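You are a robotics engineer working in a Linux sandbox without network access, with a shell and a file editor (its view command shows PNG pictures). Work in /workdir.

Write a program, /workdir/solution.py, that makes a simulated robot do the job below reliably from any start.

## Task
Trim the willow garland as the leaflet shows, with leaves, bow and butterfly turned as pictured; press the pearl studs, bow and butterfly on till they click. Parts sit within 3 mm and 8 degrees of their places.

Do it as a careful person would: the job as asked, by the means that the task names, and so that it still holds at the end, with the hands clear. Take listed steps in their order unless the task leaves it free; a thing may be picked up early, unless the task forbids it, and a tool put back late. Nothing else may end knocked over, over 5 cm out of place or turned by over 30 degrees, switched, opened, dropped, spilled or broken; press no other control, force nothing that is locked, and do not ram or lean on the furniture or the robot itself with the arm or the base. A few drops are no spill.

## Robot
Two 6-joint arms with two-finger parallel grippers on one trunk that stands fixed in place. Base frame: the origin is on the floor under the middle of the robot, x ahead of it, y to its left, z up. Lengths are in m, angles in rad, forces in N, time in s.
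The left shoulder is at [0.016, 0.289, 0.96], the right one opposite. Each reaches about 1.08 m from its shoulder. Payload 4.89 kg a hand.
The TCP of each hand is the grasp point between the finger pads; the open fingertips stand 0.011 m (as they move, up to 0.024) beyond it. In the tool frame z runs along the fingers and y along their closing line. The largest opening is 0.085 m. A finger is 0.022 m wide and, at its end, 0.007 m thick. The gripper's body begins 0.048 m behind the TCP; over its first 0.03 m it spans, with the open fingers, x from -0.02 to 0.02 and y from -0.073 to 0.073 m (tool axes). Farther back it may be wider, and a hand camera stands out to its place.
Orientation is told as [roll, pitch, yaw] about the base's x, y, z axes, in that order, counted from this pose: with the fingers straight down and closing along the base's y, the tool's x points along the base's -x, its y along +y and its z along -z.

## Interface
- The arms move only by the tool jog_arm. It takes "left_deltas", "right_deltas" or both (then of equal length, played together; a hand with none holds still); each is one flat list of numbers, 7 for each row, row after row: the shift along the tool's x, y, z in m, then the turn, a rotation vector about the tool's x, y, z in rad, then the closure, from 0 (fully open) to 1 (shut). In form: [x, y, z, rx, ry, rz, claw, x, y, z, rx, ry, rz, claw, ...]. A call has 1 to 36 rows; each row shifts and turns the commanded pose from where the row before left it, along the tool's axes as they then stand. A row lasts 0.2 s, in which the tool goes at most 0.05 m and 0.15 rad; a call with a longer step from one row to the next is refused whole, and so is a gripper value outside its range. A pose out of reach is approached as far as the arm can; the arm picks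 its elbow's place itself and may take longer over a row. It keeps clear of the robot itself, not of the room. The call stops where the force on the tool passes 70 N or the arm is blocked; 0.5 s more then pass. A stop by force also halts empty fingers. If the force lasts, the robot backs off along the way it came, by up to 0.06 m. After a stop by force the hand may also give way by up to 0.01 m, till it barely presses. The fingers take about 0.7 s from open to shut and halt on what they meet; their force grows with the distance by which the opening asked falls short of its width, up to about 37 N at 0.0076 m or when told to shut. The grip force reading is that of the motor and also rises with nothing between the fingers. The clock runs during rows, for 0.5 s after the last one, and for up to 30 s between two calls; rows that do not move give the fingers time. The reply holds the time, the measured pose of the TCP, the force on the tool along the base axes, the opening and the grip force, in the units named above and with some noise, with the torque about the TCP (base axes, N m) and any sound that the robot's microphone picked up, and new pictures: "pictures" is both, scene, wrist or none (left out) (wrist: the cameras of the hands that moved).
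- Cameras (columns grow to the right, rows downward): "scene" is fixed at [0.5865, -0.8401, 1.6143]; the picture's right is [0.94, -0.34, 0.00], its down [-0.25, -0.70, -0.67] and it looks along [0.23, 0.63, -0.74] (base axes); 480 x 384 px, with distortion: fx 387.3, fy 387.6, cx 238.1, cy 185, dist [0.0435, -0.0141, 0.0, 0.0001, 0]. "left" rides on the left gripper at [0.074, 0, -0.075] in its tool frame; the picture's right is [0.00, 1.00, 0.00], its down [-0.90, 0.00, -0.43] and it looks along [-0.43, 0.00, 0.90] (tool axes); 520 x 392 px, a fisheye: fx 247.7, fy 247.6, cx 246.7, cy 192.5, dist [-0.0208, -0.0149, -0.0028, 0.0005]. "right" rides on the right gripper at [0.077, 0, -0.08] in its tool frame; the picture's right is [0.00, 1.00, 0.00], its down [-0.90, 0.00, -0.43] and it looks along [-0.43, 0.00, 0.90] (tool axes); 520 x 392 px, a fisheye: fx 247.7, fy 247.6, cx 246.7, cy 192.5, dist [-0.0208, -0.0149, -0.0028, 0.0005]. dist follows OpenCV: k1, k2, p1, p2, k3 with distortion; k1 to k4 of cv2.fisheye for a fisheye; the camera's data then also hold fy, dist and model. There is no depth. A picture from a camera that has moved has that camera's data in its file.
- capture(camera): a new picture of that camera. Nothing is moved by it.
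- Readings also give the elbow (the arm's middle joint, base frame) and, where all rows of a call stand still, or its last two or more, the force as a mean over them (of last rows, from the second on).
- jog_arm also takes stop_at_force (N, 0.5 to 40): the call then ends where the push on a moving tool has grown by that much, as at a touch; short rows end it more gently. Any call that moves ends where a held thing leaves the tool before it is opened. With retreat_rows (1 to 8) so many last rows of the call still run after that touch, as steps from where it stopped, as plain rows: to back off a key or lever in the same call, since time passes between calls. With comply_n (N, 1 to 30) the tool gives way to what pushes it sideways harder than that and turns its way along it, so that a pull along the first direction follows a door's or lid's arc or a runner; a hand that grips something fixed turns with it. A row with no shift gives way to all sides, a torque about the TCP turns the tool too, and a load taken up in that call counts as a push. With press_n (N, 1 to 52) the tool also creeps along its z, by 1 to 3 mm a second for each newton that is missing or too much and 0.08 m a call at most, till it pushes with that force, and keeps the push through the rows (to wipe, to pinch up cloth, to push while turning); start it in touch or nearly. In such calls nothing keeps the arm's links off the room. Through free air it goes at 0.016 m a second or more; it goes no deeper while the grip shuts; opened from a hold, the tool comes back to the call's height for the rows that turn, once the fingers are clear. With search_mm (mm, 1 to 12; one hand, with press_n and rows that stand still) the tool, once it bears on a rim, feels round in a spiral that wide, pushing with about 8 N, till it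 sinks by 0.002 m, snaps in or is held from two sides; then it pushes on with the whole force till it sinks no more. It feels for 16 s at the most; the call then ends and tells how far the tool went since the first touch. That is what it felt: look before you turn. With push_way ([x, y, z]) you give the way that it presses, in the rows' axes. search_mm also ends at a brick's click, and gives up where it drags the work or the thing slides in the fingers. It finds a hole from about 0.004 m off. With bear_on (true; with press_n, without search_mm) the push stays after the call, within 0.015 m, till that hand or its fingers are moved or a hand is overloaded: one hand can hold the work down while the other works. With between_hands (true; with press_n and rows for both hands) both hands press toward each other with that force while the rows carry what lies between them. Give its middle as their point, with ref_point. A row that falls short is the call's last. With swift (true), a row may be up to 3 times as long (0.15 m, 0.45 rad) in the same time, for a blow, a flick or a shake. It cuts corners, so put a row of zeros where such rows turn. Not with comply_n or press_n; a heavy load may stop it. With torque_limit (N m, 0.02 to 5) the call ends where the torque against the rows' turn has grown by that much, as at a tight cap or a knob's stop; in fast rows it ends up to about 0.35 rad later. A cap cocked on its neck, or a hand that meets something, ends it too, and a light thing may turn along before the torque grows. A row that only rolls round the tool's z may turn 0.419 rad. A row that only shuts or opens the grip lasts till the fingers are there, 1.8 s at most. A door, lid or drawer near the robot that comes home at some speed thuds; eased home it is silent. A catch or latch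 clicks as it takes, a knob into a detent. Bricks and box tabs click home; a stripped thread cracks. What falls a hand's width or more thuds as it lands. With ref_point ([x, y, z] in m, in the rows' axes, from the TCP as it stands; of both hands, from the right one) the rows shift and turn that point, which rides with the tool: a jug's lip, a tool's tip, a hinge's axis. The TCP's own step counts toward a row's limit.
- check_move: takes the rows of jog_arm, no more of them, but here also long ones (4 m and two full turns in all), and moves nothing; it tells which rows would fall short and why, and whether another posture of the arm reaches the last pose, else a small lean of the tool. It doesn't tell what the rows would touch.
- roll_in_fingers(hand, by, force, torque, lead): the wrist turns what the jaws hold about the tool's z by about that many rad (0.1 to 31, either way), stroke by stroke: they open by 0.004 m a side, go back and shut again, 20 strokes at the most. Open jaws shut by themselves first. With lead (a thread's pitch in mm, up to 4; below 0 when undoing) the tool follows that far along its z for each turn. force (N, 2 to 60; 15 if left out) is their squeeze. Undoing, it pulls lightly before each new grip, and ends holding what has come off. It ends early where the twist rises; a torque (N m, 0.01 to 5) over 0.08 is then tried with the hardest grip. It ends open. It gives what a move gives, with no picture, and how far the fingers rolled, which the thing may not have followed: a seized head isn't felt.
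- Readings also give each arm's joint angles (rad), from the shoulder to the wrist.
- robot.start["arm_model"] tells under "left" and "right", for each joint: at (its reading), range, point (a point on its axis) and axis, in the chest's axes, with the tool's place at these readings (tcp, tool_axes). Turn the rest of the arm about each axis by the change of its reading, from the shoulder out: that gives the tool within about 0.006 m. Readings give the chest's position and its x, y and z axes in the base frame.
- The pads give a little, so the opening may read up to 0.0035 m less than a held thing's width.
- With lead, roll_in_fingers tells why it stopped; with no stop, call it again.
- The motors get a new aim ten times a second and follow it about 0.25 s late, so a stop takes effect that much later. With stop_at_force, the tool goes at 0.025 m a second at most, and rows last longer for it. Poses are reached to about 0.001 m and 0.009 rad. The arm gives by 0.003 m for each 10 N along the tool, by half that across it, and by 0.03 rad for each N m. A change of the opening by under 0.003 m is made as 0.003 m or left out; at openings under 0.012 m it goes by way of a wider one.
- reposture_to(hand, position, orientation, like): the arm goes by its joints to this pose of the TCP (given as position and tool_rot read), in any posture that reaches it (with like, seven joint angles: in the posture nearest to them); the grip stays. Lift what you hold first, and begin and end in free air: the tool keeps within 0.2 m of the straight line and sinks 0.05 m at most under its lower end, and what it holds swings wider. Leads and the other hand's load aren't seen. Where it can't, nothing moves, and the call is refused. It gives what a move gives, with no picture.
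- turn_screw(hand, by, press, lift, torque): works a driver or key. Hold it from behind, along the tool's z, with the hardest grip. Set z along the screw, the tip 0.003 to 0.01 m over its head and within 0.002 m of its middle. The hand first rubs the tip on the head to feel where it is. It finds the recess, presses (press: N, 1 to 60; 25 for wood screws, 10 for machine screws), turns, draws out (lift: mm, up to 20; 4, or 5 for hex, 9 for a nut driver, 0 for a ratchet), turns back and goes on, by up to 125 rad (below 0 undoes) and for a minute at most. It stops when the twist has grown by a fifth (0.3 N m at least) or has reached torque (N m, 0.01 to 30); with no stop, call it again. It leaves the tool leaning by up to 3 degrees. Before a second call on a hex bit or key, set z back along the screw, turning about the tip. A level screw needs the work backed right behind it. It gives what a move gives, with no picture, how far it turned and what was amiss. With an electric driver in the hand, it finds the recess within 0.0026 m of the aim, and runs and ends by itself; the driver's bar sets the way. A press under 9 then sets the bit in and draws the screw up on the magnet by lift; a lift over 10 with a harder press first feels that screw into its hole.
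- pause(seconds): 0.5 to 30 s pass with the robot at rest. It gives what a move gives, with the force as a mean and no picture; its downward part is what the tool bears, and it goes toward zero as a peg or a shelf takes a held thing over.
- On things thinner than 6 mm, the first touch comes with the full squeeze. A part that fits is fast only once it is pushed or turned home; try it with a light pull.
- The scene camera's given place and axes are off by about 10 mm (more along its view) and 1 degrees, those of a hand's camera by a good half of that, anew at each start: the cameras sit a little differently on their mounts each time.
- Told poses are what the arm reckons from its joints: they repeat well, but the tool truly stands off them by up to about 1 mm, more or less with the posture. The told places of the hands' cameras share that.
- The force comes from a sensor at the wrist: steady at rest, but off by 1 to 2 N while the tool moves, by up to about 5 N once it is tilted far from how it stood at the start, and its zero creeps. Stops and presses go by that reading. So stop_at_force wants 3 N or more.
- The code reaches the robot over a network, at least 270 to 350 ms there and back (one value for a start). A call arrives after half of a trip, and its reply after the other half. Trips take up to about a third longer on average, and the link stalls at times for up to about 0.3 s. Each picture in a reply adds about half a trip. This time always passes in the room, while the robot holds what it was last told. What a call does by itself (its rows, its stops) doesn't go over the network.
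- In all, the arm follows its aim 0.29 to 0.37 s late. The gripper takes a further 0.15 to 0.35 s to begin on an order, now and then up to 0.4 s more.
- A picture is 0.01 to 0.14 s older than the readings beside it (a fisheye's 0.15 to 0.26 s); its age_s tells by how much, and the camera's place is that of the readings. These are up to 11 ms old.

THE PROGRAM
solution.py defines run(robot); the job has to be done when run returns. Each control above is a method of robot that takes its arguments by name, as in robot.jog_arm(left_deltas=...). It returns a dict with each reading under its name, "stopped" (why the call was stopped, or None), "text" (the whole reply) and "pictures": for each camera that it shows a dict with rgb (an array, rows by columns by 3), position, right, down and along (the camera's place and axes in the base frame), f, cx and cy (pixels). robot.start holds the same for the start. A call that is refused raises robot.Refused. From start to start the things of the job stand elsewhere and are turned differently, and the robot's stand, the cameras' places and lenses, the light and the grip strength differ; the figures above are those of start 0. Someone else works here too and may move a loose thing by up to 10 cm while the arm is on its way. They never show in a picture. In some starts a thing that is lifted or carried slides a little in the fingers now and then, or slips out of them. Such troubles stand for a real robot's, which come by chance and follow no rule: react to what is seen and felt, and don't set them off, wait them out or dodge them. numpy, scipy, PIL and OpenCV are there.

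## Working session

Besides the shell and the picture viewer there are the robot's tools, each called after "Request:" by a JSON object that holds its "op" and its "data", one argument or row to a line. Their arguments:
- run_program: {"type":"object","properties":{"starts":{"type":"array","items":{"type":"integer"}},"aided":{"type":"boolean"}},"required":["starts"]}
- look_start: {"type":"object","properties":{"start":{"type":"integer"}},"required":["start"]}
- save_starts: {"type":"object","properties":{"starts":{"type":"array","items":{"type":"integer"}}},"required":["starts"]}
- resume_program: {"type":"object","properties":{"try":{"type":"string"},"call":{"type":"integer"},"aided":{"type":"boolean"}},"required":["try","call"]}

Start 0 reads:
time: 0.0
left_position: [0.5484, 0.1162, 1.022]
left_tool_rot: [0.0, 0.0, 0.0]
left_ft_force: [0.0, 0.0, 0.0]
left_wrist_torque: [0.0, 0.0, 0.0]
left_gripper_width: 0.0852
left_gripper_force: 0.1
left_joint angles: [0.321, 0.199, 0.0, 1.663, 1.862, 1.571, 0.321]
left_elbow: [0.137, 0.3871, 1.377]
right_position: [0.5018, -0.3731, 1.0382]
right_tool_rot: [0.002, 0.0, -0.002]
right_ft_force: [0.0, 0.0, 0.0]
right_wrist_torque: [0.0, 0.0, 0.0]
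right_gripper_width: 0.0852
right_gripper_force: 0.1
right_joint angles: [-0.201, -0.131, 0.0, 1.962, 1.831, 1.571, -0.199]
right_elbow: [0.007, -0.402, 1.381]
chest position: [-0.0002, 0.0001, 0.9599]
chest axes: [[1.0, 0.0, 0.0], [0.0, 1.0, 0.0], [0.0, 0.0, 1.0]]
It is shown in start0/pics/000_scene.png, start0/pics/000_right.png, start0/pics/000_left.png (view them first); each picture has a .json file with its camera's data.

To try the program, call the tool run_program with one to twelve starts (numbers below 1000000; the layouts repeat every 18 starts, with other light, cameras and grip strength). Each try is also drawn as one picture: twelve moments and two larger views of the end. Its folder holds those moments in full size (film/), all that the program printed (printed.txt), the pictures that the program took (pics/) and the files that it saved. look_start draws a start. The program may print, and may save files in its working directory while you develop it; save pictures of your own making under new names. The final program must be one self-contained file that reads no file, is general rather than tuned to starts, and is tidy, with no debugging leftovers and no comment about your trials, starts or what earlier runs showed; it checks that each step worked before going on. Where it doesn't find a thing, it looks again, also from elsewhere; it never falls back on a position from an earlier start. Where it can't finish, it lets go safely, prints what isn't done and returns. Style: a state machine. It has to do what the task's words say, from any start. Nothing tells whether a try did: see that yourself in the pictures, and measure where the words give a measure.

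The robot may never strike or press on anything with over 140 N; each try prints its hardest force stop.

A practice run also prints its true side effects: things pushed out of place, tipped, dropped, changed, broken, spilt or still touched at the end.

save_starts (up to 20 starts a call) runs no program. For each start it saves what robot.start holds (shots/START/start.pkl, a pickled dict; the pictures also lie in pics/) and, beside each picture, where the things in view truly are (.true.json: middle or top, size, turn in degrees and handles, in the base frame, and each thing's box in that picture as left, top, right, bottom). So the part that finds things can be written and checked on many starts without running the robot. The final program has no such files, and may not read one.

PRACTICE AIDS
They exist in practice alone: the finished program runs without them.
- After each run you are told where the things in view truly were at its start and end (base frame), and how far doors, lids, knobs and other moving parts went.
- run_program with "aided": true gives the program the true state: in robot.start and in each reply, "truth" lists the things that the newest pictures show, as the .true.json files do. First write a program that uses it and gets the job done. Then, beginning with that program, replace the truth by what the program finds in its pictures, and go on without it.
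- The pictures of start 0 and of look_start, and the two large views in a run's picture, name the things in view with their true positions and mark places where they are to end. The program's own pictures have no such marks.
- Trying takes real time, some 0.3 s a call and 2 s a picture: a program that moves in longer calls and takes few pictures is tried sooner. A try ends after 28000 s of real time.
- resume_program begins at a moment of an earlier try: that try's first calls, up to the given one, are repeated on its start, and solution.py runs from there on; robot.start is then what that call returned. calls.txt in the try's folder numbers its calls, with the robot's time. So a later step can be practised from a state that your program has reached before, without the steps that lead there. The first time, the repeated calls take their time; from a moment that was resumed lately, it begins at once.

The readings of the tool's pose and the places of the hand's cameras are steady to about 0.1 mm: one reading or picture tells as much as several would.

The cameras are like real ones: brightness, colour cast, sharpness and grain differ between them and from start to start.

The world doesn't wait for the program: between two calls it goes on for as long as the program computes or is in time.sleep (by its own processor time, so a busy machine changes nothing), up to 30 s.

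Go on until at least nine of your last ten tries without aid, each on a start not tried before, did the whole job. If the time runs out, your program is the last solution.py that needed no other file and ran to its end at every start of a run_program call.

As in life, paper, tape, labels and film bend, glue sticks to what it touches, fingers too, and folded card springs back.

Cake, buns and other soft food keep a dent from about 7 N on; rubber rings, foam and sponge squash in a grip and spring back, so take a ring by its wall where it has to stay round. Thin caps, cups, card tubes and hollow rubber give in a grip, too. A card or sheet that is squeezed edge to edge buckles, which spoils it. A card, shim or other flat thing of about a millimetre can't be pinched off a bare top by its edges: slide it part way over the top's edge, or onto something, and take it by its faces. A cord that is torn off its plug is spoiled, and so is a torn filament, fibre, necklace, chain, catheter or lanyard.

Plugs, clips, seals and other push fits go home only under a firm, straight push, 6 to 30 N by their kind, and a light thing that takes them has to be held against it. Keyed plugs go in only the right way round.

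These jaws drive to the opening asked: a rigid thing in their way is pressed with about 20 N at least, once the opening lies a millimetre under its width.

```bash
cd /workdir; ls -laR . | head -50; nproc; free -g; python3 -c "import cv2, numpy, scipy; print(cv2.__version__, numpy.__version__, scipy.__version__)"; python3 --version
```

```text
.:
total 16
drwxr-xr-x  4 agent agent 4096 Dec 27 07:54 .
drwxr-xr-x 22 root  root  4096 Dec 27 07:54 ..
drwxr-xr-x  2 agent agent 4096 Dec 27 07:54 pics
drwxr-xr-x  3 agent agent 4096 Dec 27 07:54 start0

./pics:
total 8
drwxr-xr-x 2 agent agent 4096 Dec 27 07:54 .
drwxr-xr-x 4 agent agent 4096 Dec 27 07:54 ..

./start0:
total 12
drwxr-xr-x 3 agent agent 4096 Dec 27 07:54 .
drwxr-xr-x 4 agent agent 4096 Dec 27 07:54 ..
drwxr-xr-x 2 agent agent 4096 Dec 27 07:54 pics

./start0/pics:
total 940
drwxr-xr-x 2 agent agent   4096 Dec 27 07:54 .
drwxr-xr-x 3 agent agent   4096 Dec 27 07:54 ..
-rw-r--r-- 1 agent agent    275 Jan  1  1970 000_left.json
-rw-r--r-- 1 agent agent 338018 Jan  1  1970 000_left.png
-rw-r--r-- 1 agent agent    276 Jan  1  1970 000_right.json
-rw-r--r-- 1 agent agent 310747 Jan  1  1970 000_right.png
-rw-r--r-- 1 agent agent    274 Jan  1  1970 000_scene.json
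-rw-r--r-- 1 agent agent 289295 Jan  1  1970 000_scene.png
2
               total        used        free      shared  buff/cache   available
Mem:               3           0           3           0           0           3
Swap:              0           0           0
4.12.0 2.3.5 1.16.1
Python 3.13.15
```

View /workdir/start0/pics/000_scene.png

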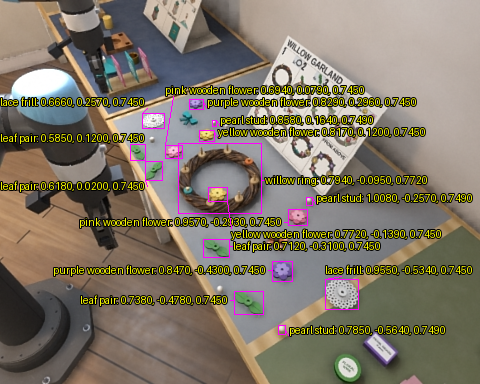

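View /workdir/start0/pics/000_right.png

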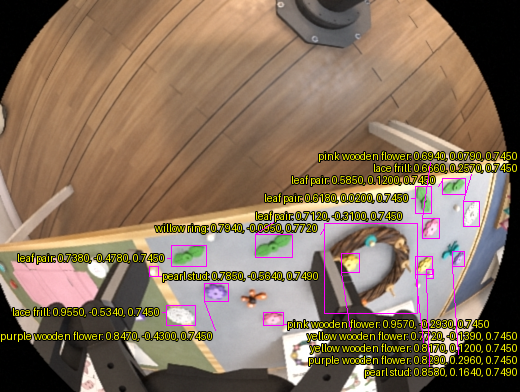

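View /workdir/start0/pics/000_left.png

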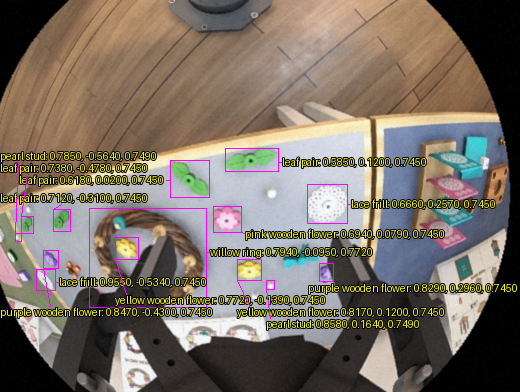

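Request:
{"op": "save_starts", "data": {
  "starts": [0,1,2,3,4,5,6,7,8,9,10,11,12,13,14,15,16,17]
}}

```text
shots/0: start.pkl, pics/000_scene.true.json, pics/000_right.true.json, pics/000_left.true.json
shots/1: start.pkl, pics/000_scene.true.json, pics/000_right.true.json, pics/000_left.true.json
shots/2: start.pkl, pics/000_scene.true.json, pics/000_right.true.json, pics/000_left.true.json
shots/3: start.pkl, pics/000_scene.true.json, pics/000_right.true.json, pics/000_left.true.json
shots/4: start.pkl, pics/000_scene.true.json, pics/000_right.true.json, pics/000_left.true.json
shots/5: start.pkl, pics/000_scene.true.json, pics/000_right.true.json, pics/000_left.true.json
shots/6: start.pkl, pics/000_scene.true.json, pics/000_right.true.json, pics/000_left.true.json
shots/7: start.pkl, pics/000_scene.true.json, pics/000_right.true.json, pics/000_left.true.json
shots/8: start.pkl, pics/000_scene.true.json, pics/000_right.true.json, pics/000_left.true.json
shots/9: start.pkl, pics/000_scene.true.json, pics/000_right.true.json, pics/000_left.true.json
shots/10: start.pkl, pics/000_scene.true.json, pics/000_right.true.json, pics/000_left.true.json
shots/11: start.pkl, pics/000_scene.true.json, pics/000_right.true.json, pics/000_left.true.json
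shots/12: start.pkl, pics/000_scene.true.json, pics/000_right.true.json, pics/000_left.true.json
shots/13: start.pkl, pics/000_scene.true.json, pics/000_right.true.json, pics/000_left.true.json
shots/14: start.pkl, pics/000_scene.true.json, pics/000_right.true.json, pics/000_left.true.json
shots/15: start.pkl, pics/000_scene.true.json, pics/000_right.true.json, pics/000_left.true.json
shots/16: start.pkl, pics/000_scene.true.json, pics/000_right.true.json, pics/000_left.true.json
shots/17: start.pkl, pics/000_scene.true.json, pics/000_right.true.json, pics/000_left.true.json
```

```bash
cd /workdir; cat start0/pics/*.json; ls -R shots | head -40
```

```text
{"position": [0.4733, 0.1157, 1.0974], "right": [-0.0001, 1.0, -0.0009], "down": [0.9033, 0.0004, 0.4291], "along": [0.4291, -0.0008, -0.9033], "f": 247.7, "cx": 246.7, "cy": 192.5, "fy": 247.6, "dist": [-0.0208, -0.0149, -0.0028, 0.0005], "model": "fisheye", "age_s": 0.182}{"position": [0.4245, -0.3734, 1.1185], "right": [0.0009, 1.0, -0.0003], "down": [0.9031, -0.0006, 0.4293], "along": [0.4293, -0.0006, -0.9031], "f": 247.7, "cx": 246.7, "cy": 192.5, "fy": 247.6, "dist": [-0.0208, -0.0149, -0.0028, 0.0005], "model": "fisheye", "age_s": 0.184}{"position": [0.5865, -0.8401, 1.6143], "right": [0.9397, -0.3421, 0.0], "down": [-0.2542, -0.6983, -0.6691], "along": [0.2289, 0.6287, -0.7432], "f": 387.3, "cx": 238.1, "cy": 185.0, "fy": 387.6, "dist": [0.0435, -0.0141, 0.0, 0.0001, 0], "model": "radial", "age_s": 0.121}shots:
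0
1
10
11
12
13
14
15
16
17
2
3
4
5
6
7
8
9

shots/0:
pics
start.pkl

shots/0/pics:
000_left.json
000_left.png
000_left.true.json
000_right.json
000_right.png
000_right.true.json
000_scene.json
000_scene.png
000_scene.true.json

shots/1:
pics
start.pkl

shots/1/pics:
```

```bash
cd /workdir; for c in scene left right; do python3 -c "
import json
d=json.load(open('shots/0/pics/000_$c.true.json'))
print(type(d))
for t in (d if isinstance(d,list) else d.items()): print(t)
"; done; python3 -c "
import pickle
s=pickle.load(open('shots/0/start.pkl','rb'))
for k,v in s.items():
    if k=='pictures':
        for c,p in v.items(): print(c,{a:(b if a!='rgb' else b.shape) for a,b in p.items()})
    else: print(k,repr(v))
"
```

```text
<class 'dict'>
('time_s', 0.0)
('things', [{'name': 'willow ring', 'centre': [0.794, -0.095, 0.772], 'size': [0.246, 0.246, 0.063], 'yaw': -77.0, 'tilt': 0, 'foot_top_z': [0.74, 0.803], 'box': [178, 143, 261, 213]}, {'name': 'leaf pair', 'centre': [0.618, 0.02, 0.745], 'size': [0.086, 0.027, 0.011], 'yaw': 44.0, 'tilt': 0, 'foot_top_z': [0.74, 0.751], 'box': [145, 161, 162, 180]}, {'name': 'leaf pair', 'centre': [0.585, 0.12, 0.745], 'size': [0.086, 0.027, 0.011], 'yaw': 104.0, 'tilt': 0, 'foot_top_z': [0.74, 0.751], 'box': [130, 144, 145, 160]}, {'name': 'leaf pair', 'centre': [0.712, -0.31, 0.745], 'size': [0.086, 0.027, 0.011], 'yaw': -56.0, 'tilt': 0, 'foot_top_z': [0.74, 0.751], 'box': [203, 239, 229, 257]}, {'name': 'leaf pair', 'centre': [0.738, -0.478, 0.745], 'size': [0.086, 0.027, 0.011], 'yaw': -58.0, 'tilt': 0, 'foot_top_z': [0.74, 0.751], 'box': [234, 291, 263, 314]}, {'name': 'lace frill', 'centre': [0.666, 0.257, 0.745], 'size': [0.075, 0.075, 0.011], 'yaw': -70.0, 'tilt': 0, 'foot_top_z': [0.74, 0.751], 'box': [142, 113, 164, 128]},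 {'name': 'lace frill', 'centre': [0.955, -0.534, 0.745], 'size': [0.075, 0.075, 0.011], 'yaw': 158.0, 'tilt': 0, 'foot_top_z': [0.74, 0.751], 'box': [325, 279, 358, 309]}, {'name': 'pink wooden flower', 'centre': [0.694, 0.079, 0.745], 'size': [0.052, 0.047, 0.01], 'yaw': -66.0, 'tilt': 0, 'foot_top_z': [0.74, 0.75], 'box': [165, 145, 182, 158]}, {'name': 'pink wooden flower', 'centre': [0.957, -0.293, 0.745], 'size': [0.052, 0.047, 0.01], 'yaw': 172.0, 'tilt': 0, 'foot_top_z': [0.74, 0.75], 'box': [288, 209, 307, 225]}, {'name': 'yellow wooden flower', 'centre': [0.772, -0.139, 0.745], 'size': [0.052, 0.047, 0.01], 'yaw': -70.0, 'tilt': 0, 'foot_top_z': [0.74, 0.75], 'box': [208, 187, 227, 201]}, {'name': 'yellow wooden flower', 'centre': [0.817, 0.12, 0.745], 'size': [0.052, 0.047, 0.01], 'yaw': 4.0, 'tilt': 0, 'foot_top_z': [0.74, 0.75], 'box': [199, 130, 214, 141]}, {'name': 'purple wooden flower', 'centre': [0.847, -0.43, 0.745], 'size': [0.052, 0.047, 0.01], 'yaw': -43.0, 'tilt': 0, 'foot_top_z': [0.74, 0.75], 'box': [272, 261, 292, 281]}, {'name': 'purple wooden flower', 'centre': [0.829, 0.296, 0.745], 'size': [0.052, 0.047, 0.01], 'yaw': -104.0, 'tilt': 0, 'foot_top_z': [0.74, 0.75], 'box': [189, 99, 203, 109]}, {'name': 'pearl stud', 'centre': [0.858, 0.164, 0.749], 'size': [0.015, 0.015, 0.018], 'yaw': 45.0, 'tilt': 0, 'foot_top_z': [0.74, 0.758], 'box': [212, 120, 216, 126]}, {'name': 'pearl stud', 'centre': [1.008, -0.257, 0.749], 'size': [0.015, 0.015, 0.018], 'yaw': 34.0, 'tilt': 0, 'foot_top_z': [0.74, 0.758], 'box': [306, 197, 312, 205]}, {'name': 'pearl stud', 'centre': [0.785, -0.564, 0.749], 'size': [0.015, 0.015, 0.018], 'yaw': -147.0, 'tilt': 0, 'foot_top_z': [0.74, 0.758], 'box': [278, 325, 285, 334]}])
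<class 'dict'>
('time_s', 0.0)
('things', [{'name': 'willow ring', 'centre': [0.794, -0.095, 0.772], 'size': [0.246, 0.246, 0.063], 'yaw': -77.0, 'tilt': 0, 'foot_top_z': [0.74, 0.803], 'box': [89, 208, 206, 307]}, {'name': 'leaf pair', 'centre': [0.618, 0.02, 0.745], 'size': [0.086, 0.027, 0.011], 'yaw': 44.0, 'tilt': 0, 'foot_top_z': [0.74, 0.751], 'box': [170, 160, 209, 197]}, {'name': 'leaf pair', 'centre': [0.585, 0.12, 0.745], 'size': [0.086, 0.027, 0.011], 'yaw': 104.0, 'tilt': 0, 'foot_top_z': [0.74, 0.751], 'box': [225, 148, 278, 171]}, {'name': 'leaf pair', 'centre': [0.712, -0.31, 0.745], 'size': [0.086, 0.027, 0.011], 'yaw': -56.0, 'tilt': 0, 'foot_top_z': [0.74, 0.751], 'box': [53, 209, 70, 231]}, {'name': 'leaf pair', 'centre': [0.738, -0.478, 0.745], 'size': [0.086, 0.027, 0.011], 'yaw': -58.0, 'tilt': 0, 'foot_top_z': [0.74, 0.751], 'box': [21, 216, 33, 233]}, {'name': 'lace frill', 'centre': [0.666, 0.257, 0.745], 'size': [0.075, 0.075, 0.011], 'yaw': -70.0, 'tilt': 0, 'foot_top_z': [0.74, 0.751], 'box': [307, 184, 347, 223]}, {'name': 'lace frill', 'centre': [0.955, -0.534, 0.745], 'size': [0.075, 0.075, 0.011], 'yaw': 158.0, 'tilt': 0, 'foot_top_z': [0.74, 0.751], 'box': [36, 269, 55, 290]}, {'name': 'pink wooden flower', 'centre': [0.694, 0.079, 0.745], 'size': [0.052, 0.047, 0.01], 'yaw': -66.0, 'tilt': 0, 'foot_top_z': [0.74, 0.75], 'box': [213, 206, 241, 232]}, {'name': 'pink wooden flower', 'centre': [0.957, -0.293, 0.745], 'size': [0.052, 0.047, 0.01], 'yaw': 172.0, 'tilt': 0, 'foot_top_z': [0.74, 0.75]}, {'name': 'yellow wooden flower', 'centre': [0.772, -0.139, 0.745], 'size': [0.052, 0.047, 0.01], 'yaw': -70.0, 'tilt': 0, 'foot_top_z': [0.74, 0.75], 'box': [115, 237, 138, 259]}, {'name': 'yellow wooden flower', 'centre': [0.817, 0.12, 0.745],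 'size': [0.052, 0.047, 0.01], 'yaw': 4.0, 'tilt': 0, 'foot_top_z': [0.74, 0.75], 'box': [237, 259, 261, 280]}, {'name': 'purple wooden flower', 'centre': [0.847, -0.43, 0.745], 'size': [0.052, 0.047, 0.01], 'yaw': -43.0, 'tilt': 0, 'foot_top_z': [0.74, 0.75], 'box': [43, 250, 58, 268]}, {'name': 'purple wooden flower', 'centre': [0.829, 0.296, 0.745], 'size': [0.052, 0.047, 0.01], 'yaw': -104.0, 'tilt': 0, 'foot_top_z': [0.74, 0.75], 'box': [319, 263, 333, 281]}, {'name': 'pearl stud', 'centre': [0.858, 0.164, 0.749], 'size': [0.015, 0.015, 0.018], 'yaw': 45.0, 'tilt': 0, 'foot_top_z': [0.74, 0.758], 'box': [266, 280, 274, 289]}, {'name': 'pearl stud', 'centre': [1.008, -0.257, 0.749], 'size': [0.015, 0.015, 0.018], 'yaw': 34.0, 'tilt': 0, 'foot_top_z': [0.74, 0.758]}, {'name': 'pearl stud', 'centre': [0.785, -0.564, 0.749], 'size': [0.015, 0.015, 0.018], 'yaw': -147.0, 'tilt': 0, 'foot_top_z': [0.74, 0.758], 'box': [15, 233, 21, 241]}])
<class 'dict'>
('time_s', 0.0)
('things', [{'name': 'willow ring', 'centre': [0.794, -0.095, 0.772], 'size': [0.246, 0.246, 0.063], 'yaw': -77.0, 'tilt': 0, 'foot_top_z': [0.74, 0.803], 'box': [324, 223, 417, 313]}, {'name': 'leaf pair', 'centre': [0.618, 0.02, 0.745], 'size': [0.086, 0.027, 0.011], 'yaw': 44.0, 'tilt': 0, 'foot_top_z': [0.74, 0.751], 'box': [415, 186, 431, 213]}, {'name': 'leaf pair', 'centre': [0.585, 0.12, 0.745], 'size': [0.086, 0.027, 0.011], 'yaw': 104.0, 'tilt': 0, 'foot_top_z': [0.74, 0.751], 'box': [442, 178, 465, 194]}, {'name': 'leaf pair', 'centre': [0.712, -0.31, 0.745], 'size': [0.086, 0.027, 0.011], 'yaw': -56.0, 'tilt': 0, 'foot_top_z': [0.74, 0.751], 'box': [255, 234, 292, 257]}, {'name': 'leaf pair', 'centre': [0.738, -0.478, 0.745], 'size': [0.086, 0.027, 0.011], 'yaw': -58.0, 'tilt': 0, 'foot_top_z':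 [0.74, 0.751], 'box': [171, 245, 206, 266]}, {'name': 'lace frill', 'centre': [0.666, 0.257, 0.745], 'size': [0.075, 0.075, 0.011], 'yaw': -70.0, 'tilt': 0, 'foot_top_z': [0.74, 0.751], 'box': [463, 201, 479, 226]}, {'name': 'lace frill', 'centre': [0.955, -0.534, 0.745], 'size': [0.075, 0.075, 0.011], 'yaw': 158.0, 'tilt': 0, 'foot_top_z': [0.74, 0.751], 'box': [166, 305, 195, 325]}, {'name': 'pink wooden flower', 'centre': [0.694, 0.079, 0.745], 'size': [0.052, 0.047, 0.01], 'yaw': -66.0, 'tilt': 0, 'foot_top_z': [0.74, 0.75], 'box': [422, 218, 439, 238]}, {'name': 'pink wooden flower', 'centre': [0.957, -0.293, 0.745], 'size': [0.052, 0.047, 0.01], 'yaw': 172.0, 'tilt': 0, 'foot_top_z': [0.74, 0.75], 'box': [263, 312, 283, 325]}, {'name': 'yellow wooden flower', 'centre': [0.772, -0.139, 0.745], 'size': [0.052, 0.047, 0.01], 'yaw': -70.0, 'tilt': 0, 'foot_top_z': [0.74, 0.75], 'box': [341, 253, 359, 272]}, {'name': 'yellow wooden flower', 'centre': [0.817, 0.12, 0.745], 'size': [0.052, 0.047, 0.01], 'yaw': 4.0, 'tilt': 0, 'foot_top_z': [0.74, 0.75], 'box': [415, 256, 432, 274]}, {'name': 'purple wooden flower', 'centre': [0.847, -0.43, 0.745], 'size': [0.052, 0.047, 0.01], 'yaw': -43.0, 'tilt': 0, 'foot_top_z': [0.74, 0.75], 'box': [204, 283, 228, 301]}, {'name': 'purple wooden flower', 'centre': [0.829, 0.296, 0.745], 'size': [0.052, 0.047, 0.01], 'yaw': -104.0, 'tilt': 0, 'foot_top_z': [0.74, 0.75], 'box': [452, 251, 464, 266]}, {'name': 'pearl stud', 'centre': [0.858, 0.164, 0.749], 'size': [0.015, 0.015, 0.018], 'yaw': 45.0, 'tilt': 0, 'foot_top_z': [0.74, 0.758], 'box': [426, 269, 433, 278]}, {'name': 'pearl stud', 'centre': [1.008, -0.257, 0.749], 'size': [0.015, 0.015, 0.018], 'yaw': 34.0, 'tilt': 0, 'foot_top_z': [0.74, 0.758]}, {'name': 'pearl stud', 'centre':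 [0.785, -0.564, 0.749], 'size': [0.015, 0.015, 0.018], 'yaw': -147.0, 'tilt': 0, 'foot_top_z': [0.74, 0.758], 'box': [149, 266, 158, 276]}])
stopped None
text 'time: 0.0\nleft_position: [0.5484, 0.1162, 1.022]\nleft_tool_rot: [0.0, 0.0, 0.0]\nleft_ft_force: [0.0, 0.0, 0.0]\nleft_wrist_torque: [0.0, 0.0, 0.0]\nleft_gripper_width: 0.0852\nleft_gripper_force: 0.1\nleft_joint angles: [0.321, 0.199, 0.0, 1.663, 1.862, 1.571, 0.321]\nleft_elbow: [0.137, 0.3871, 1.377]\nright_position: [0.5018, -0.3731, 1.0382]\nright_tool_rot: [0.002, 0.0, -0.002]\nright_ft_force: [0.0, 0.0, 0.0]\nright_wrist_torque: [0.0, 0.0, 0.0]\nright_gripper_width: 0.0852\nright_gripper_force: 0.1\nright_joint angles: [-0.201, -0.131, 0.0, 1.962, 1.831, 1.571, -0.199]\nright_elbow: [0.007, -0.402, 1.381]\nchest position: [-0.0002, 0.0001, 0.9599]\nchest axes: [[1.0, 0.0, 0.0], [0.0, 1.0, 0.0], [0.0, 0.0, 1.0]]'
time 0.0
left_position [0.5484, 0.1162, 1.022]
left_tool_rot [0.0, 0.0, 0.0]
left_ft_force [0.0, 0.0, 0.0]
left_wrist_torque [0.0, 0.0, 0.0]
left_gripper_width 0.0852
left_gripper_force 0.1
left_joint angles [0.321, 0.199, 0.0, 1.663, 1.862, 1.571, 0.321]
left_elbow [0.137, 0.3871, 1.377]
right_position [0.5018, -0.3731, 1.0382]
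right_tool_rot [0.002, 0.0, -0.002]
right_ft_force [0.0, 0.0, 0.0]
right_wrist_torque [0.0, 0.0, 0.0]
right_gripper_width 0.0852
right_gripper_force 0.1
right_joint angles [-0.201, -0.131, 0.0, 1.962, 1.831, 1.571, -0.199]
right_elbow [0.007, -0.402, 1.381]
chest position [-0.0002, 0.0001, 0.9599]
chest axes [[1.0, 0.0, 0.0], [0.0, 1.0, 0.0], [0.0, 0.0, 1.0]]
scene {'position': array([ 0.5865, -0.8401,  1.6143]), 'right': array([ 0.9397, -0.3421,  0.    ]), 'down': array([-0.2542, -0.6983, -0.6691]), 'along': array([ 0.2289,  0.6287, -0.7432]), 'f': 387.3, 'cx': 238.1, 'cy': 185.0, 'fy': 387.6, 'dist': array([ 0.0435, -0.0141,  0.    ,  0.0001,  0.    ]), 'model': 'radial', 'age_s': 0.121, 'rgb': (384, 480, 3)}
right {'position': array([ 0.4245, -0.3734,  1.1185]), 'right': array([ 9.e-04,  1.e+00, -3.e-04]), 'down': array([ 9.031e-01, -6.000e-04,  4.293e-01]), 'along': array([ 4.293e-01, -6.000e-04, -9.031e-01]), 'f': 247.7, 'cx': 246.7, 'cy': 192.5, 'fy': 247.6, 'dist': array([-0.0208, -0.0149, -0.0028,  0.0005]), 'model': 'fisheye', 'age_s': 0.184, 'rgb': (392, 520, 3)}
left {'position': array([0.4733, 0.1157, 1.0974]), 'right': array([-1.e-04,  1.e+00, -9.e-04]), 'down': array([9.033e-01, 4.000e-04, 4.291e-01]), 'along': array([ 4.291e-01, -8.000e-04, -9.033e-01]), 'f': 247.7, 'cx': 246.7, 'cy': 192.5, 'fy': 247.6, 'dist': array([-0.0208, -0.0149, -0.0028,  0.0005]), 'model': 'fisheye', 'age_s': 0.182, 'rgb': (392, 520, 3)}
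arm_model {'left': {'at': [0.32149, 0.19879, 0.0, 1.66347, 1.86192, 1.57062, 0.32149], 'range': [[-2.96706, 2.96706], [-1.65806, 1.95477], [0.0, 0.0], [0.03491, 2.86234], [-1.15192, 4.76475], [-2.96706, 2.96706], [-3.05433, 3.05433]], 'point': [[0.06, 0.42, 0.0], [0.0164, 0.2891, 0.0], [0.0164, 0.2891, 0.0], [0.1375, 0.3868, 0.4166], [0.4937, 0.2682, 0.304], [0.4535, 0.1477, 0.304], [0.5484, 0.1161, 0.2039]], 'axis': [[0.0, 0.0, -1.0], [0.316, 0.9488, 0.0], [0.0, 0.0, 0.0], [0.316, 0.9488, 0.0], [-0.316, -0.9488, 0.0], [0.9488, -0.316, -0.0004], [0.0004, 0.0, 1.0]], 'slides': [False, False, False, False, False, False, False], 'tcp': [0.5483, 0.1161, 0.0619], 'tool_axes': [[-1.0, 0.0001, 0.0004], [0.0001, 1.0, 0.0], [-0.0004, 0.0, -1.0]]}, 'right': {'at': [-0.20106, -0.13055, 0.0, 1.96192, 1.8312, 1.56992, -0.19967], 'range': [[-2.96706, 2.96706], [-1.65806, 1.95477], [0.0, 0.0], [0.03491, 2.86234], [-1.15192, 4.76475], [-2.96706, 2.96706], [-3.05433, 3.05433]], 'point': [[0.06, -0.42, 0.0], [0.0876, -0.2848, 0.0], [0.0876, -0.2848, 0.0], [0.0072, -0.4021, 0.4214], [0.3783, -0.4778, 0.3203], [0.4037, -0.3533, 0.3203], [0.5017, -0.3732, 0.2203]], 'axis': [[0.0, 0.0, 1.0], [0.1998, 0.9798, 0.0], [0.0, 0.0, 0.0], [0.1998, 0.9798, 0.0], [-0.1998, -0.9798, 0.0], [-0.9798, 0.1998, 0.0003], [-0.0001, 0.0009, -1.0]], 'slides': [False, False, False, False, False, False, False], 'tcp': [0.5017, -0.3731, 0.0783], 'tool_axes': [[-1.0, 0.0014, 0.0001], [0.0014, 1.0, 0.0009], [-0.0001, 0.0009, -1.0]]}}
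```

```bash
cd /workdir; mkdir -p v; python3 -c "
import cv2
im=cv2.imread('shots/0/pics/000_scene.png')
cv2.imwrite('v/a.png',cv2.resize(im,None,fx=3,fy=3,interpolation=cv2.INTER_CUBIC))
"
```

```text
(no output)
```

View /workdir/v/a.png

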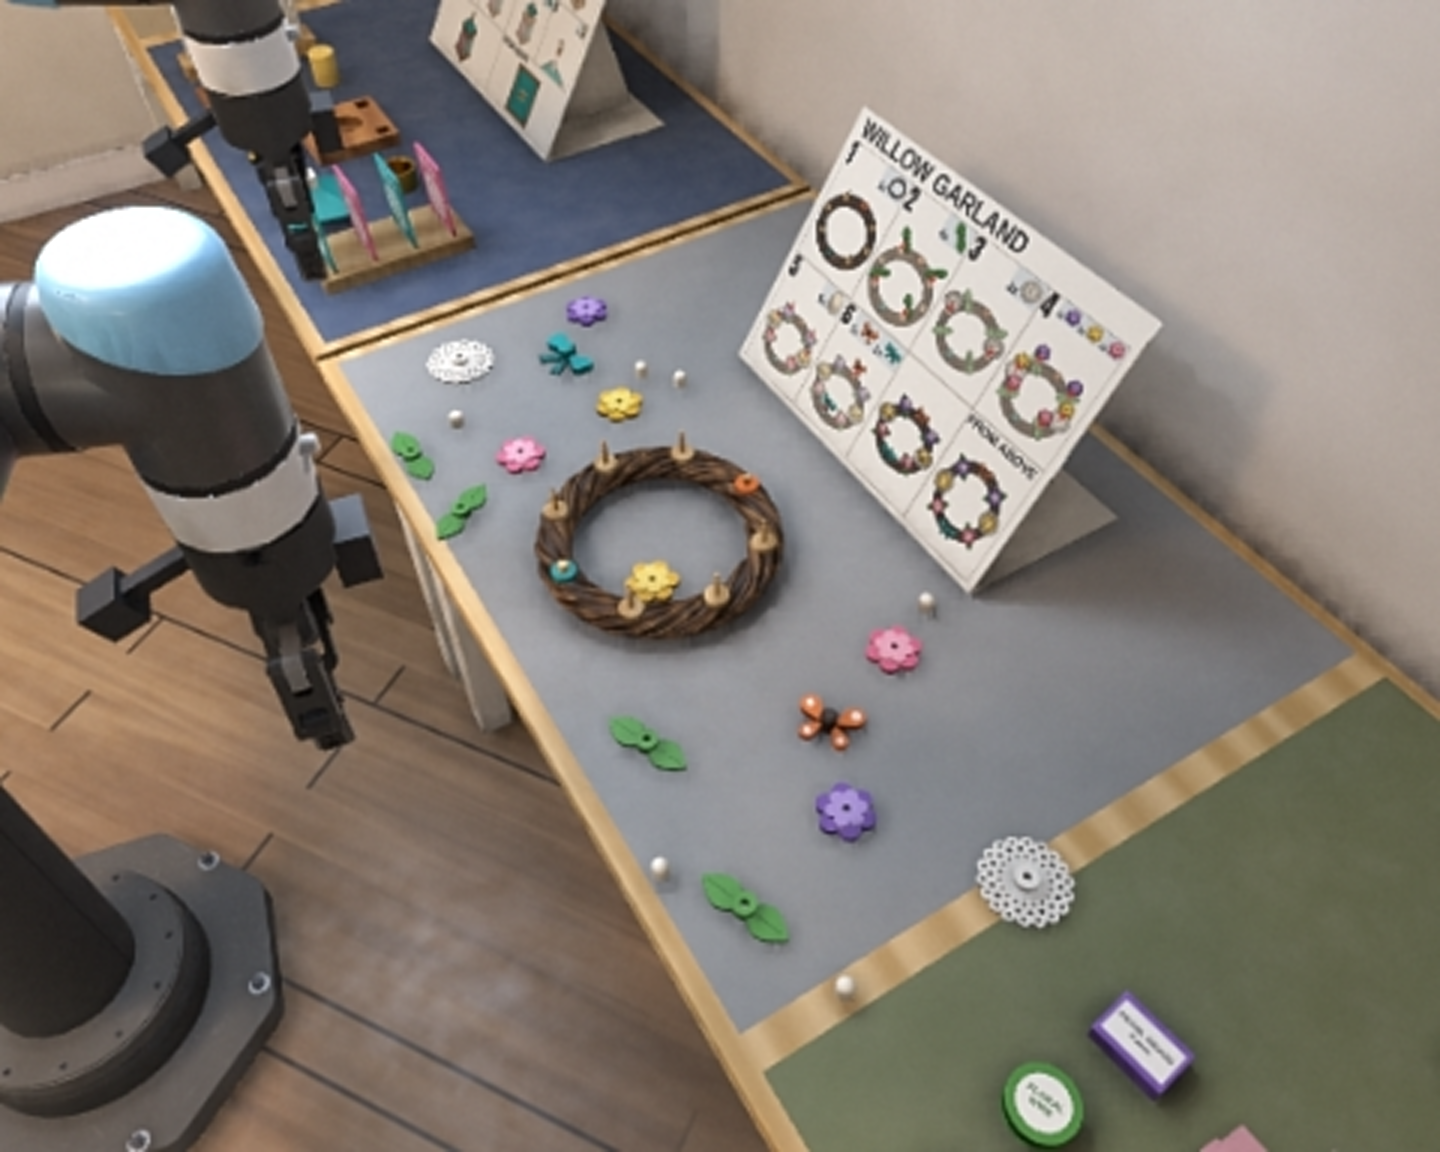

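```bash
cd /workdir; python3 -c "
import cv2, numpy as np
for g in range(3):
    ims=[cv2.resize(cv2.imread(f'shots/{i}/pics/000_scene.png'),None,fx=1.4,fy=1.4,interpolation=cv2.INTER_CUBIC) for i in range(g*6,g*6+6)]
    for i,im in enumerate(ims): cv2.putText(im,str(g*6+i),(5,25),0,0.9,(0,0,255),2)
    cv2.imwrite(f'v/m{g}.png',np.vstack([np.hstack(ims[:3]),np.hstack(ims[3:])]))
"
python3 -c "
import json,collections
for i in range(18):
    th={}
    for c in ['scene','left','right']:
        for t in json.load(open(f'shots/{i}/pics/000_{c}.true.json'))['things']:
            th[(t['name'],tuple(t['centre']))]=t
    print(i,dict(collections.Counter(k[0] for k in th)))
    for k,t in th.items():
        if 'ring' in k[0]: print('   ',t)
"
```

```text
0 {'willow ring': 1, 'leaf pair': 4, 'lace frill': 2, 'pink wooden flower': 2, 'yellow wooden flower': 2, 'purple wooden flower': 2, 'pearl stud': 3}
    {'name': 'willow ring', 'centre': [0.794, -0.095, 0.772], 'size': [0.246, 0.246, 0.063], 'yaw': -77.0, 'tilt': 0, 'foot_top_z': [0.74, 0.803], 'box': [324, 223, 417, 313]}
1 {'willow ring': 1, 'leaf pair': 4, 'lace frill': 2, 'pink wooden flower': 2, 'yellow wooden flower': 2, 'purple wooden flower': 2, 'pearl stud': 3}
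    {'name': 'willow ring', 'centre': [0.808, -0.019, 0.772], 'size': [0.246, 0.246, 0.063], 'yaw': -84.0, 'tilt': 0, 'foot_top_z': [0.74, 0.803], 'box': [301, 188, 413, 291]}
2 {'willow ring': 1, 'leaf pair': 4, 'lace frill': 2, 'pink wooden flower': 2, 'yellow wooden flower': 2, 'purple wooden flower': 2, 'pearl stud': 3}
    {'name': 'willow ring', 'centre': [0.83, -0.059, 0.772], 'size': [0.246, 0.246, 0.063], 'yaw': -79.0, 'tilt': 0, 'foot_top_z': [0.74, 0.803], 'box': [342, 186, 447, 293]}
3 {'willow ring': 1, 'leaf pair': 4, 'lace frill': 2, 'pink wooden flower': 2, 'yellow wooden flower': 2, 'purple wooden flower': 2, 'pearl stud': 3}
    {'name': 'willow ring', 'centre': [0.805, -0.037, 0.772], 'size': [0.246, 0.246, 0.063], 'yaw': -76.0, 'tilt': 0, 'foot_top_z': [0.74, 0.803], 'box': [322, 201, 432, 296]}
4 {'willow ring': 1, 'leaf pair': 4, 'lace frill': 2, 'pink wooden flower': 2, 'yellow wooden flower': 2, 'purple wooden flower': 2, 'pearl stud': 3}
    {'name': 'willow ring', 'centre': [0.794, -0.095, 0.772], 'size': [0.246, 0.246, 0.063], 'yaw': -79.0, 'tilt': 0, 'foot_top_z': [0.74, 0.803], 'box': [357, 176, 447, 275]}
5 {'willow ring': 1, 'leaf pair': 4, 'lace frill': 2, 'pink wooden flower': 2, 'yellow wooden flower': 2, 'purple wooden flower': 2, 'pearl stud': 3}
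    {'name': 'willow ring', 'centre': [0.794, -0.113, 0.772], 'size': [0.246, 0.246, 0.063], 'yaw': -88.0, 'tilt': 0, 'foot_top_z': [0.74, 0.803], 'box': [353, 145, 461, 275]}
6 {'willow ring': 1, 'leaf pair': 4, 'lace frill': 2, 'pink wooden flower': 2, 'yellow wooden flower': 2, 'purple wooden flower': 2, 'pearl stud': 3}
    {'name': 'willow ring', 'centre': [0.804, -0.02, 0.772], 'size': [0.246, 0.246, 0.063], 'yaw': -90.0, 'tilt': 0, 'foot_top_z': [0.74, 0.803], 'box': [311, 181, 420, 284]}
7 {'willow ring': 1, 'leaf pair': 4, 'lace frill': 2, 'pink wooden flower': 2, 'yellow wooden flower': 2, 'purple wooden flower': 2, 'pearl stud': 3}
    {'name': 'willow ring', 'centre': [0.794, -0.024, 0.772], 'size': [0.246, 0.246, 0.063], 'yaw': -79.0, 'tilt': 0, 'foot_top_z': [0.74, 0.803], 'box': [338, 195, 436, 291]}
8 {'willow ring': 1, 'leaf pair': 4, 'lace frill': 2, 'pink wooden flower': 2, 'yellow wooden flower': 2, 'purple wooden flower': 2, 'pearl stud': 3}
    {'name': 'willow ring', 'centre': [0.801, -0.024, 0.772], 'size': [0.246, 0.246, 0.063], 'yaw': -81.0, 'tilt': 0, 'foot_top_z': [0.74, 0.803], 'box': [342, 145, 444, 264]}
9 {'willow ring': 1, 'leaf pair': 4, 'lace frill': 2, 'pink wooden flower': 2, 'yellow wooden flower': 2, 'purple wooden flower': 2, 'pearl stud': 3}
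    {'name': 'willow ring', 'centre': [0.794, -0.026, 0.772], 'size': [0.246, 0.246, 0.063], 'yaw': -80.0, 'tilt': 0, 'foot_top_z': [0.74, 0.803], 'box': [377, 144, 475, 272]}
10 {'willow ring': 1, 'leaf pair': 4, 'lace frill': 2, 'pink wooden flower': 2, 'yellow wooden flower': 2, 'purple wooden flower': 2, 'pearl stud': 3}
    {'name': 'willow ring', 'centre': [0.794, -0.024, 0.772], 'size': [0.246, 0.246, 0.063], 'yaw': -79.0, 'tilt': 0, 'foot_top_z': [0.74, 0.803], 'box': [283, 206, 388, 299]}
11 {'willow ring': 1, 'leaf pair': 4, 'lace frill': 2, 'pink wooden flower': 2, 'yellow wooden flower': 2, 'purple wooden flower': 2, 'pearl stud': 3}
    {'name': 'willow ring', 'centre': [0.83, -0.059, 0.772], 'size': [0.246, 0.246, 0.063], 'yaw': -79.0, 'tilt': 0, 'foot_top_z': [0.74, 0.803], 'box': [342, 182, 444, 287]}
12 {'willow ring': 1, 'leaf pair': 4, 'lace frill': 2, 'pink wooden flower': 2, 'yellow wooden flower': 2, 'purple wooden flower': 2, 'pearl stud': 3}
    {'name': 'willow ring', 'centre': [0.801, -0.093, 0.772], 'size': [0.246, 0.246, 0.063], 'yaw': -77.0, 'tilt': 0, 'foot_top_z': [0.74, 0.803], 'box': [299, 196, 415, 302]}
13 {'willow ring': 1, 'leaf pair': 4, 'lace frill': 2, 'pink wooden flower': 2, 'yellow wooden flower': 2, 'purple wooden flower': 2, 'pearl stud': 3}
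    {'name': 'willow ring', 'centre': [0.794, -0.024, 0.772], 'size': [0.246, 0.246, 0.063], 'yaw': -79.0, 'tilt': 0, 'foot_top_z': [0.74, 0.803], 'box': [368, 156, 473, 286]}
14 {'willow ring': 1, 'leaf pair': 4, 'lace frill': 2, 'pink wooden flower': 2, 'yellow wooden flower': 2, 'purple wooden flower': 2, 'pearl stud': 3}
    {'name': 'willow ring', 'centre': [0.799, -0.017, 0.772], 'size': [0.246, 0.246, 0.063], 'yaw': -83.0, 'tilt': 0, 'foot_top_z': [0.74, 0.803], 'box': [376, 136, 472, 264]}
15 {'willow ring': 1, 'leaf pair': 4, 'lace frill': 2, 'pink wooden flower': 2, 'yellow wooden flower': 2, 'purple wooden flower': 2, 'pearl stud': 3}
    {'name': 'willow ring', 'centre': [0.83, -0.059, 0.772], 'size': [0.246, 0.246, 0.063], 'yaw': -79.0, 'tilt': 0, 'foot_top_z': [0.74, 0.803], 'box': [304, 207, 422, 314]}
16 {'willow ring': 1, 'leaf pair': 4, 'lace frill': 2, 'pink wooden flower': 2, 'yellow wooden flower': 2, 'purple wooden flower': 2, 'pearl stud': 3}
    {'name': 'willow ring', 'centre': [0.794, -0.024, 0.772], 'size': [0.246, 0.246, 0.063], 'yaw': -79.0, 'tilt': 0, 'foot_top_z': [0.74, 0.803], 'box': [342, 147, 445, 264]}
17 {'willow ring': 1, 'leaf pair': 4, 'lace frill': 2, 'pink wooden flower': 2, 'yellow wooden flower': 2, 'purple wooden flower': 2, 'pearl stud': 3}
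    {'name': 'willow ring', 'centre': [0.816, -0.035, 0.772], 'size': [0.246, 0.246, 0.063], 'yaw': -81.0, 'tilt': 0, 'foot_top_z': [0.74, 0.803], 'box': [292, 191, 406, 295]}
```

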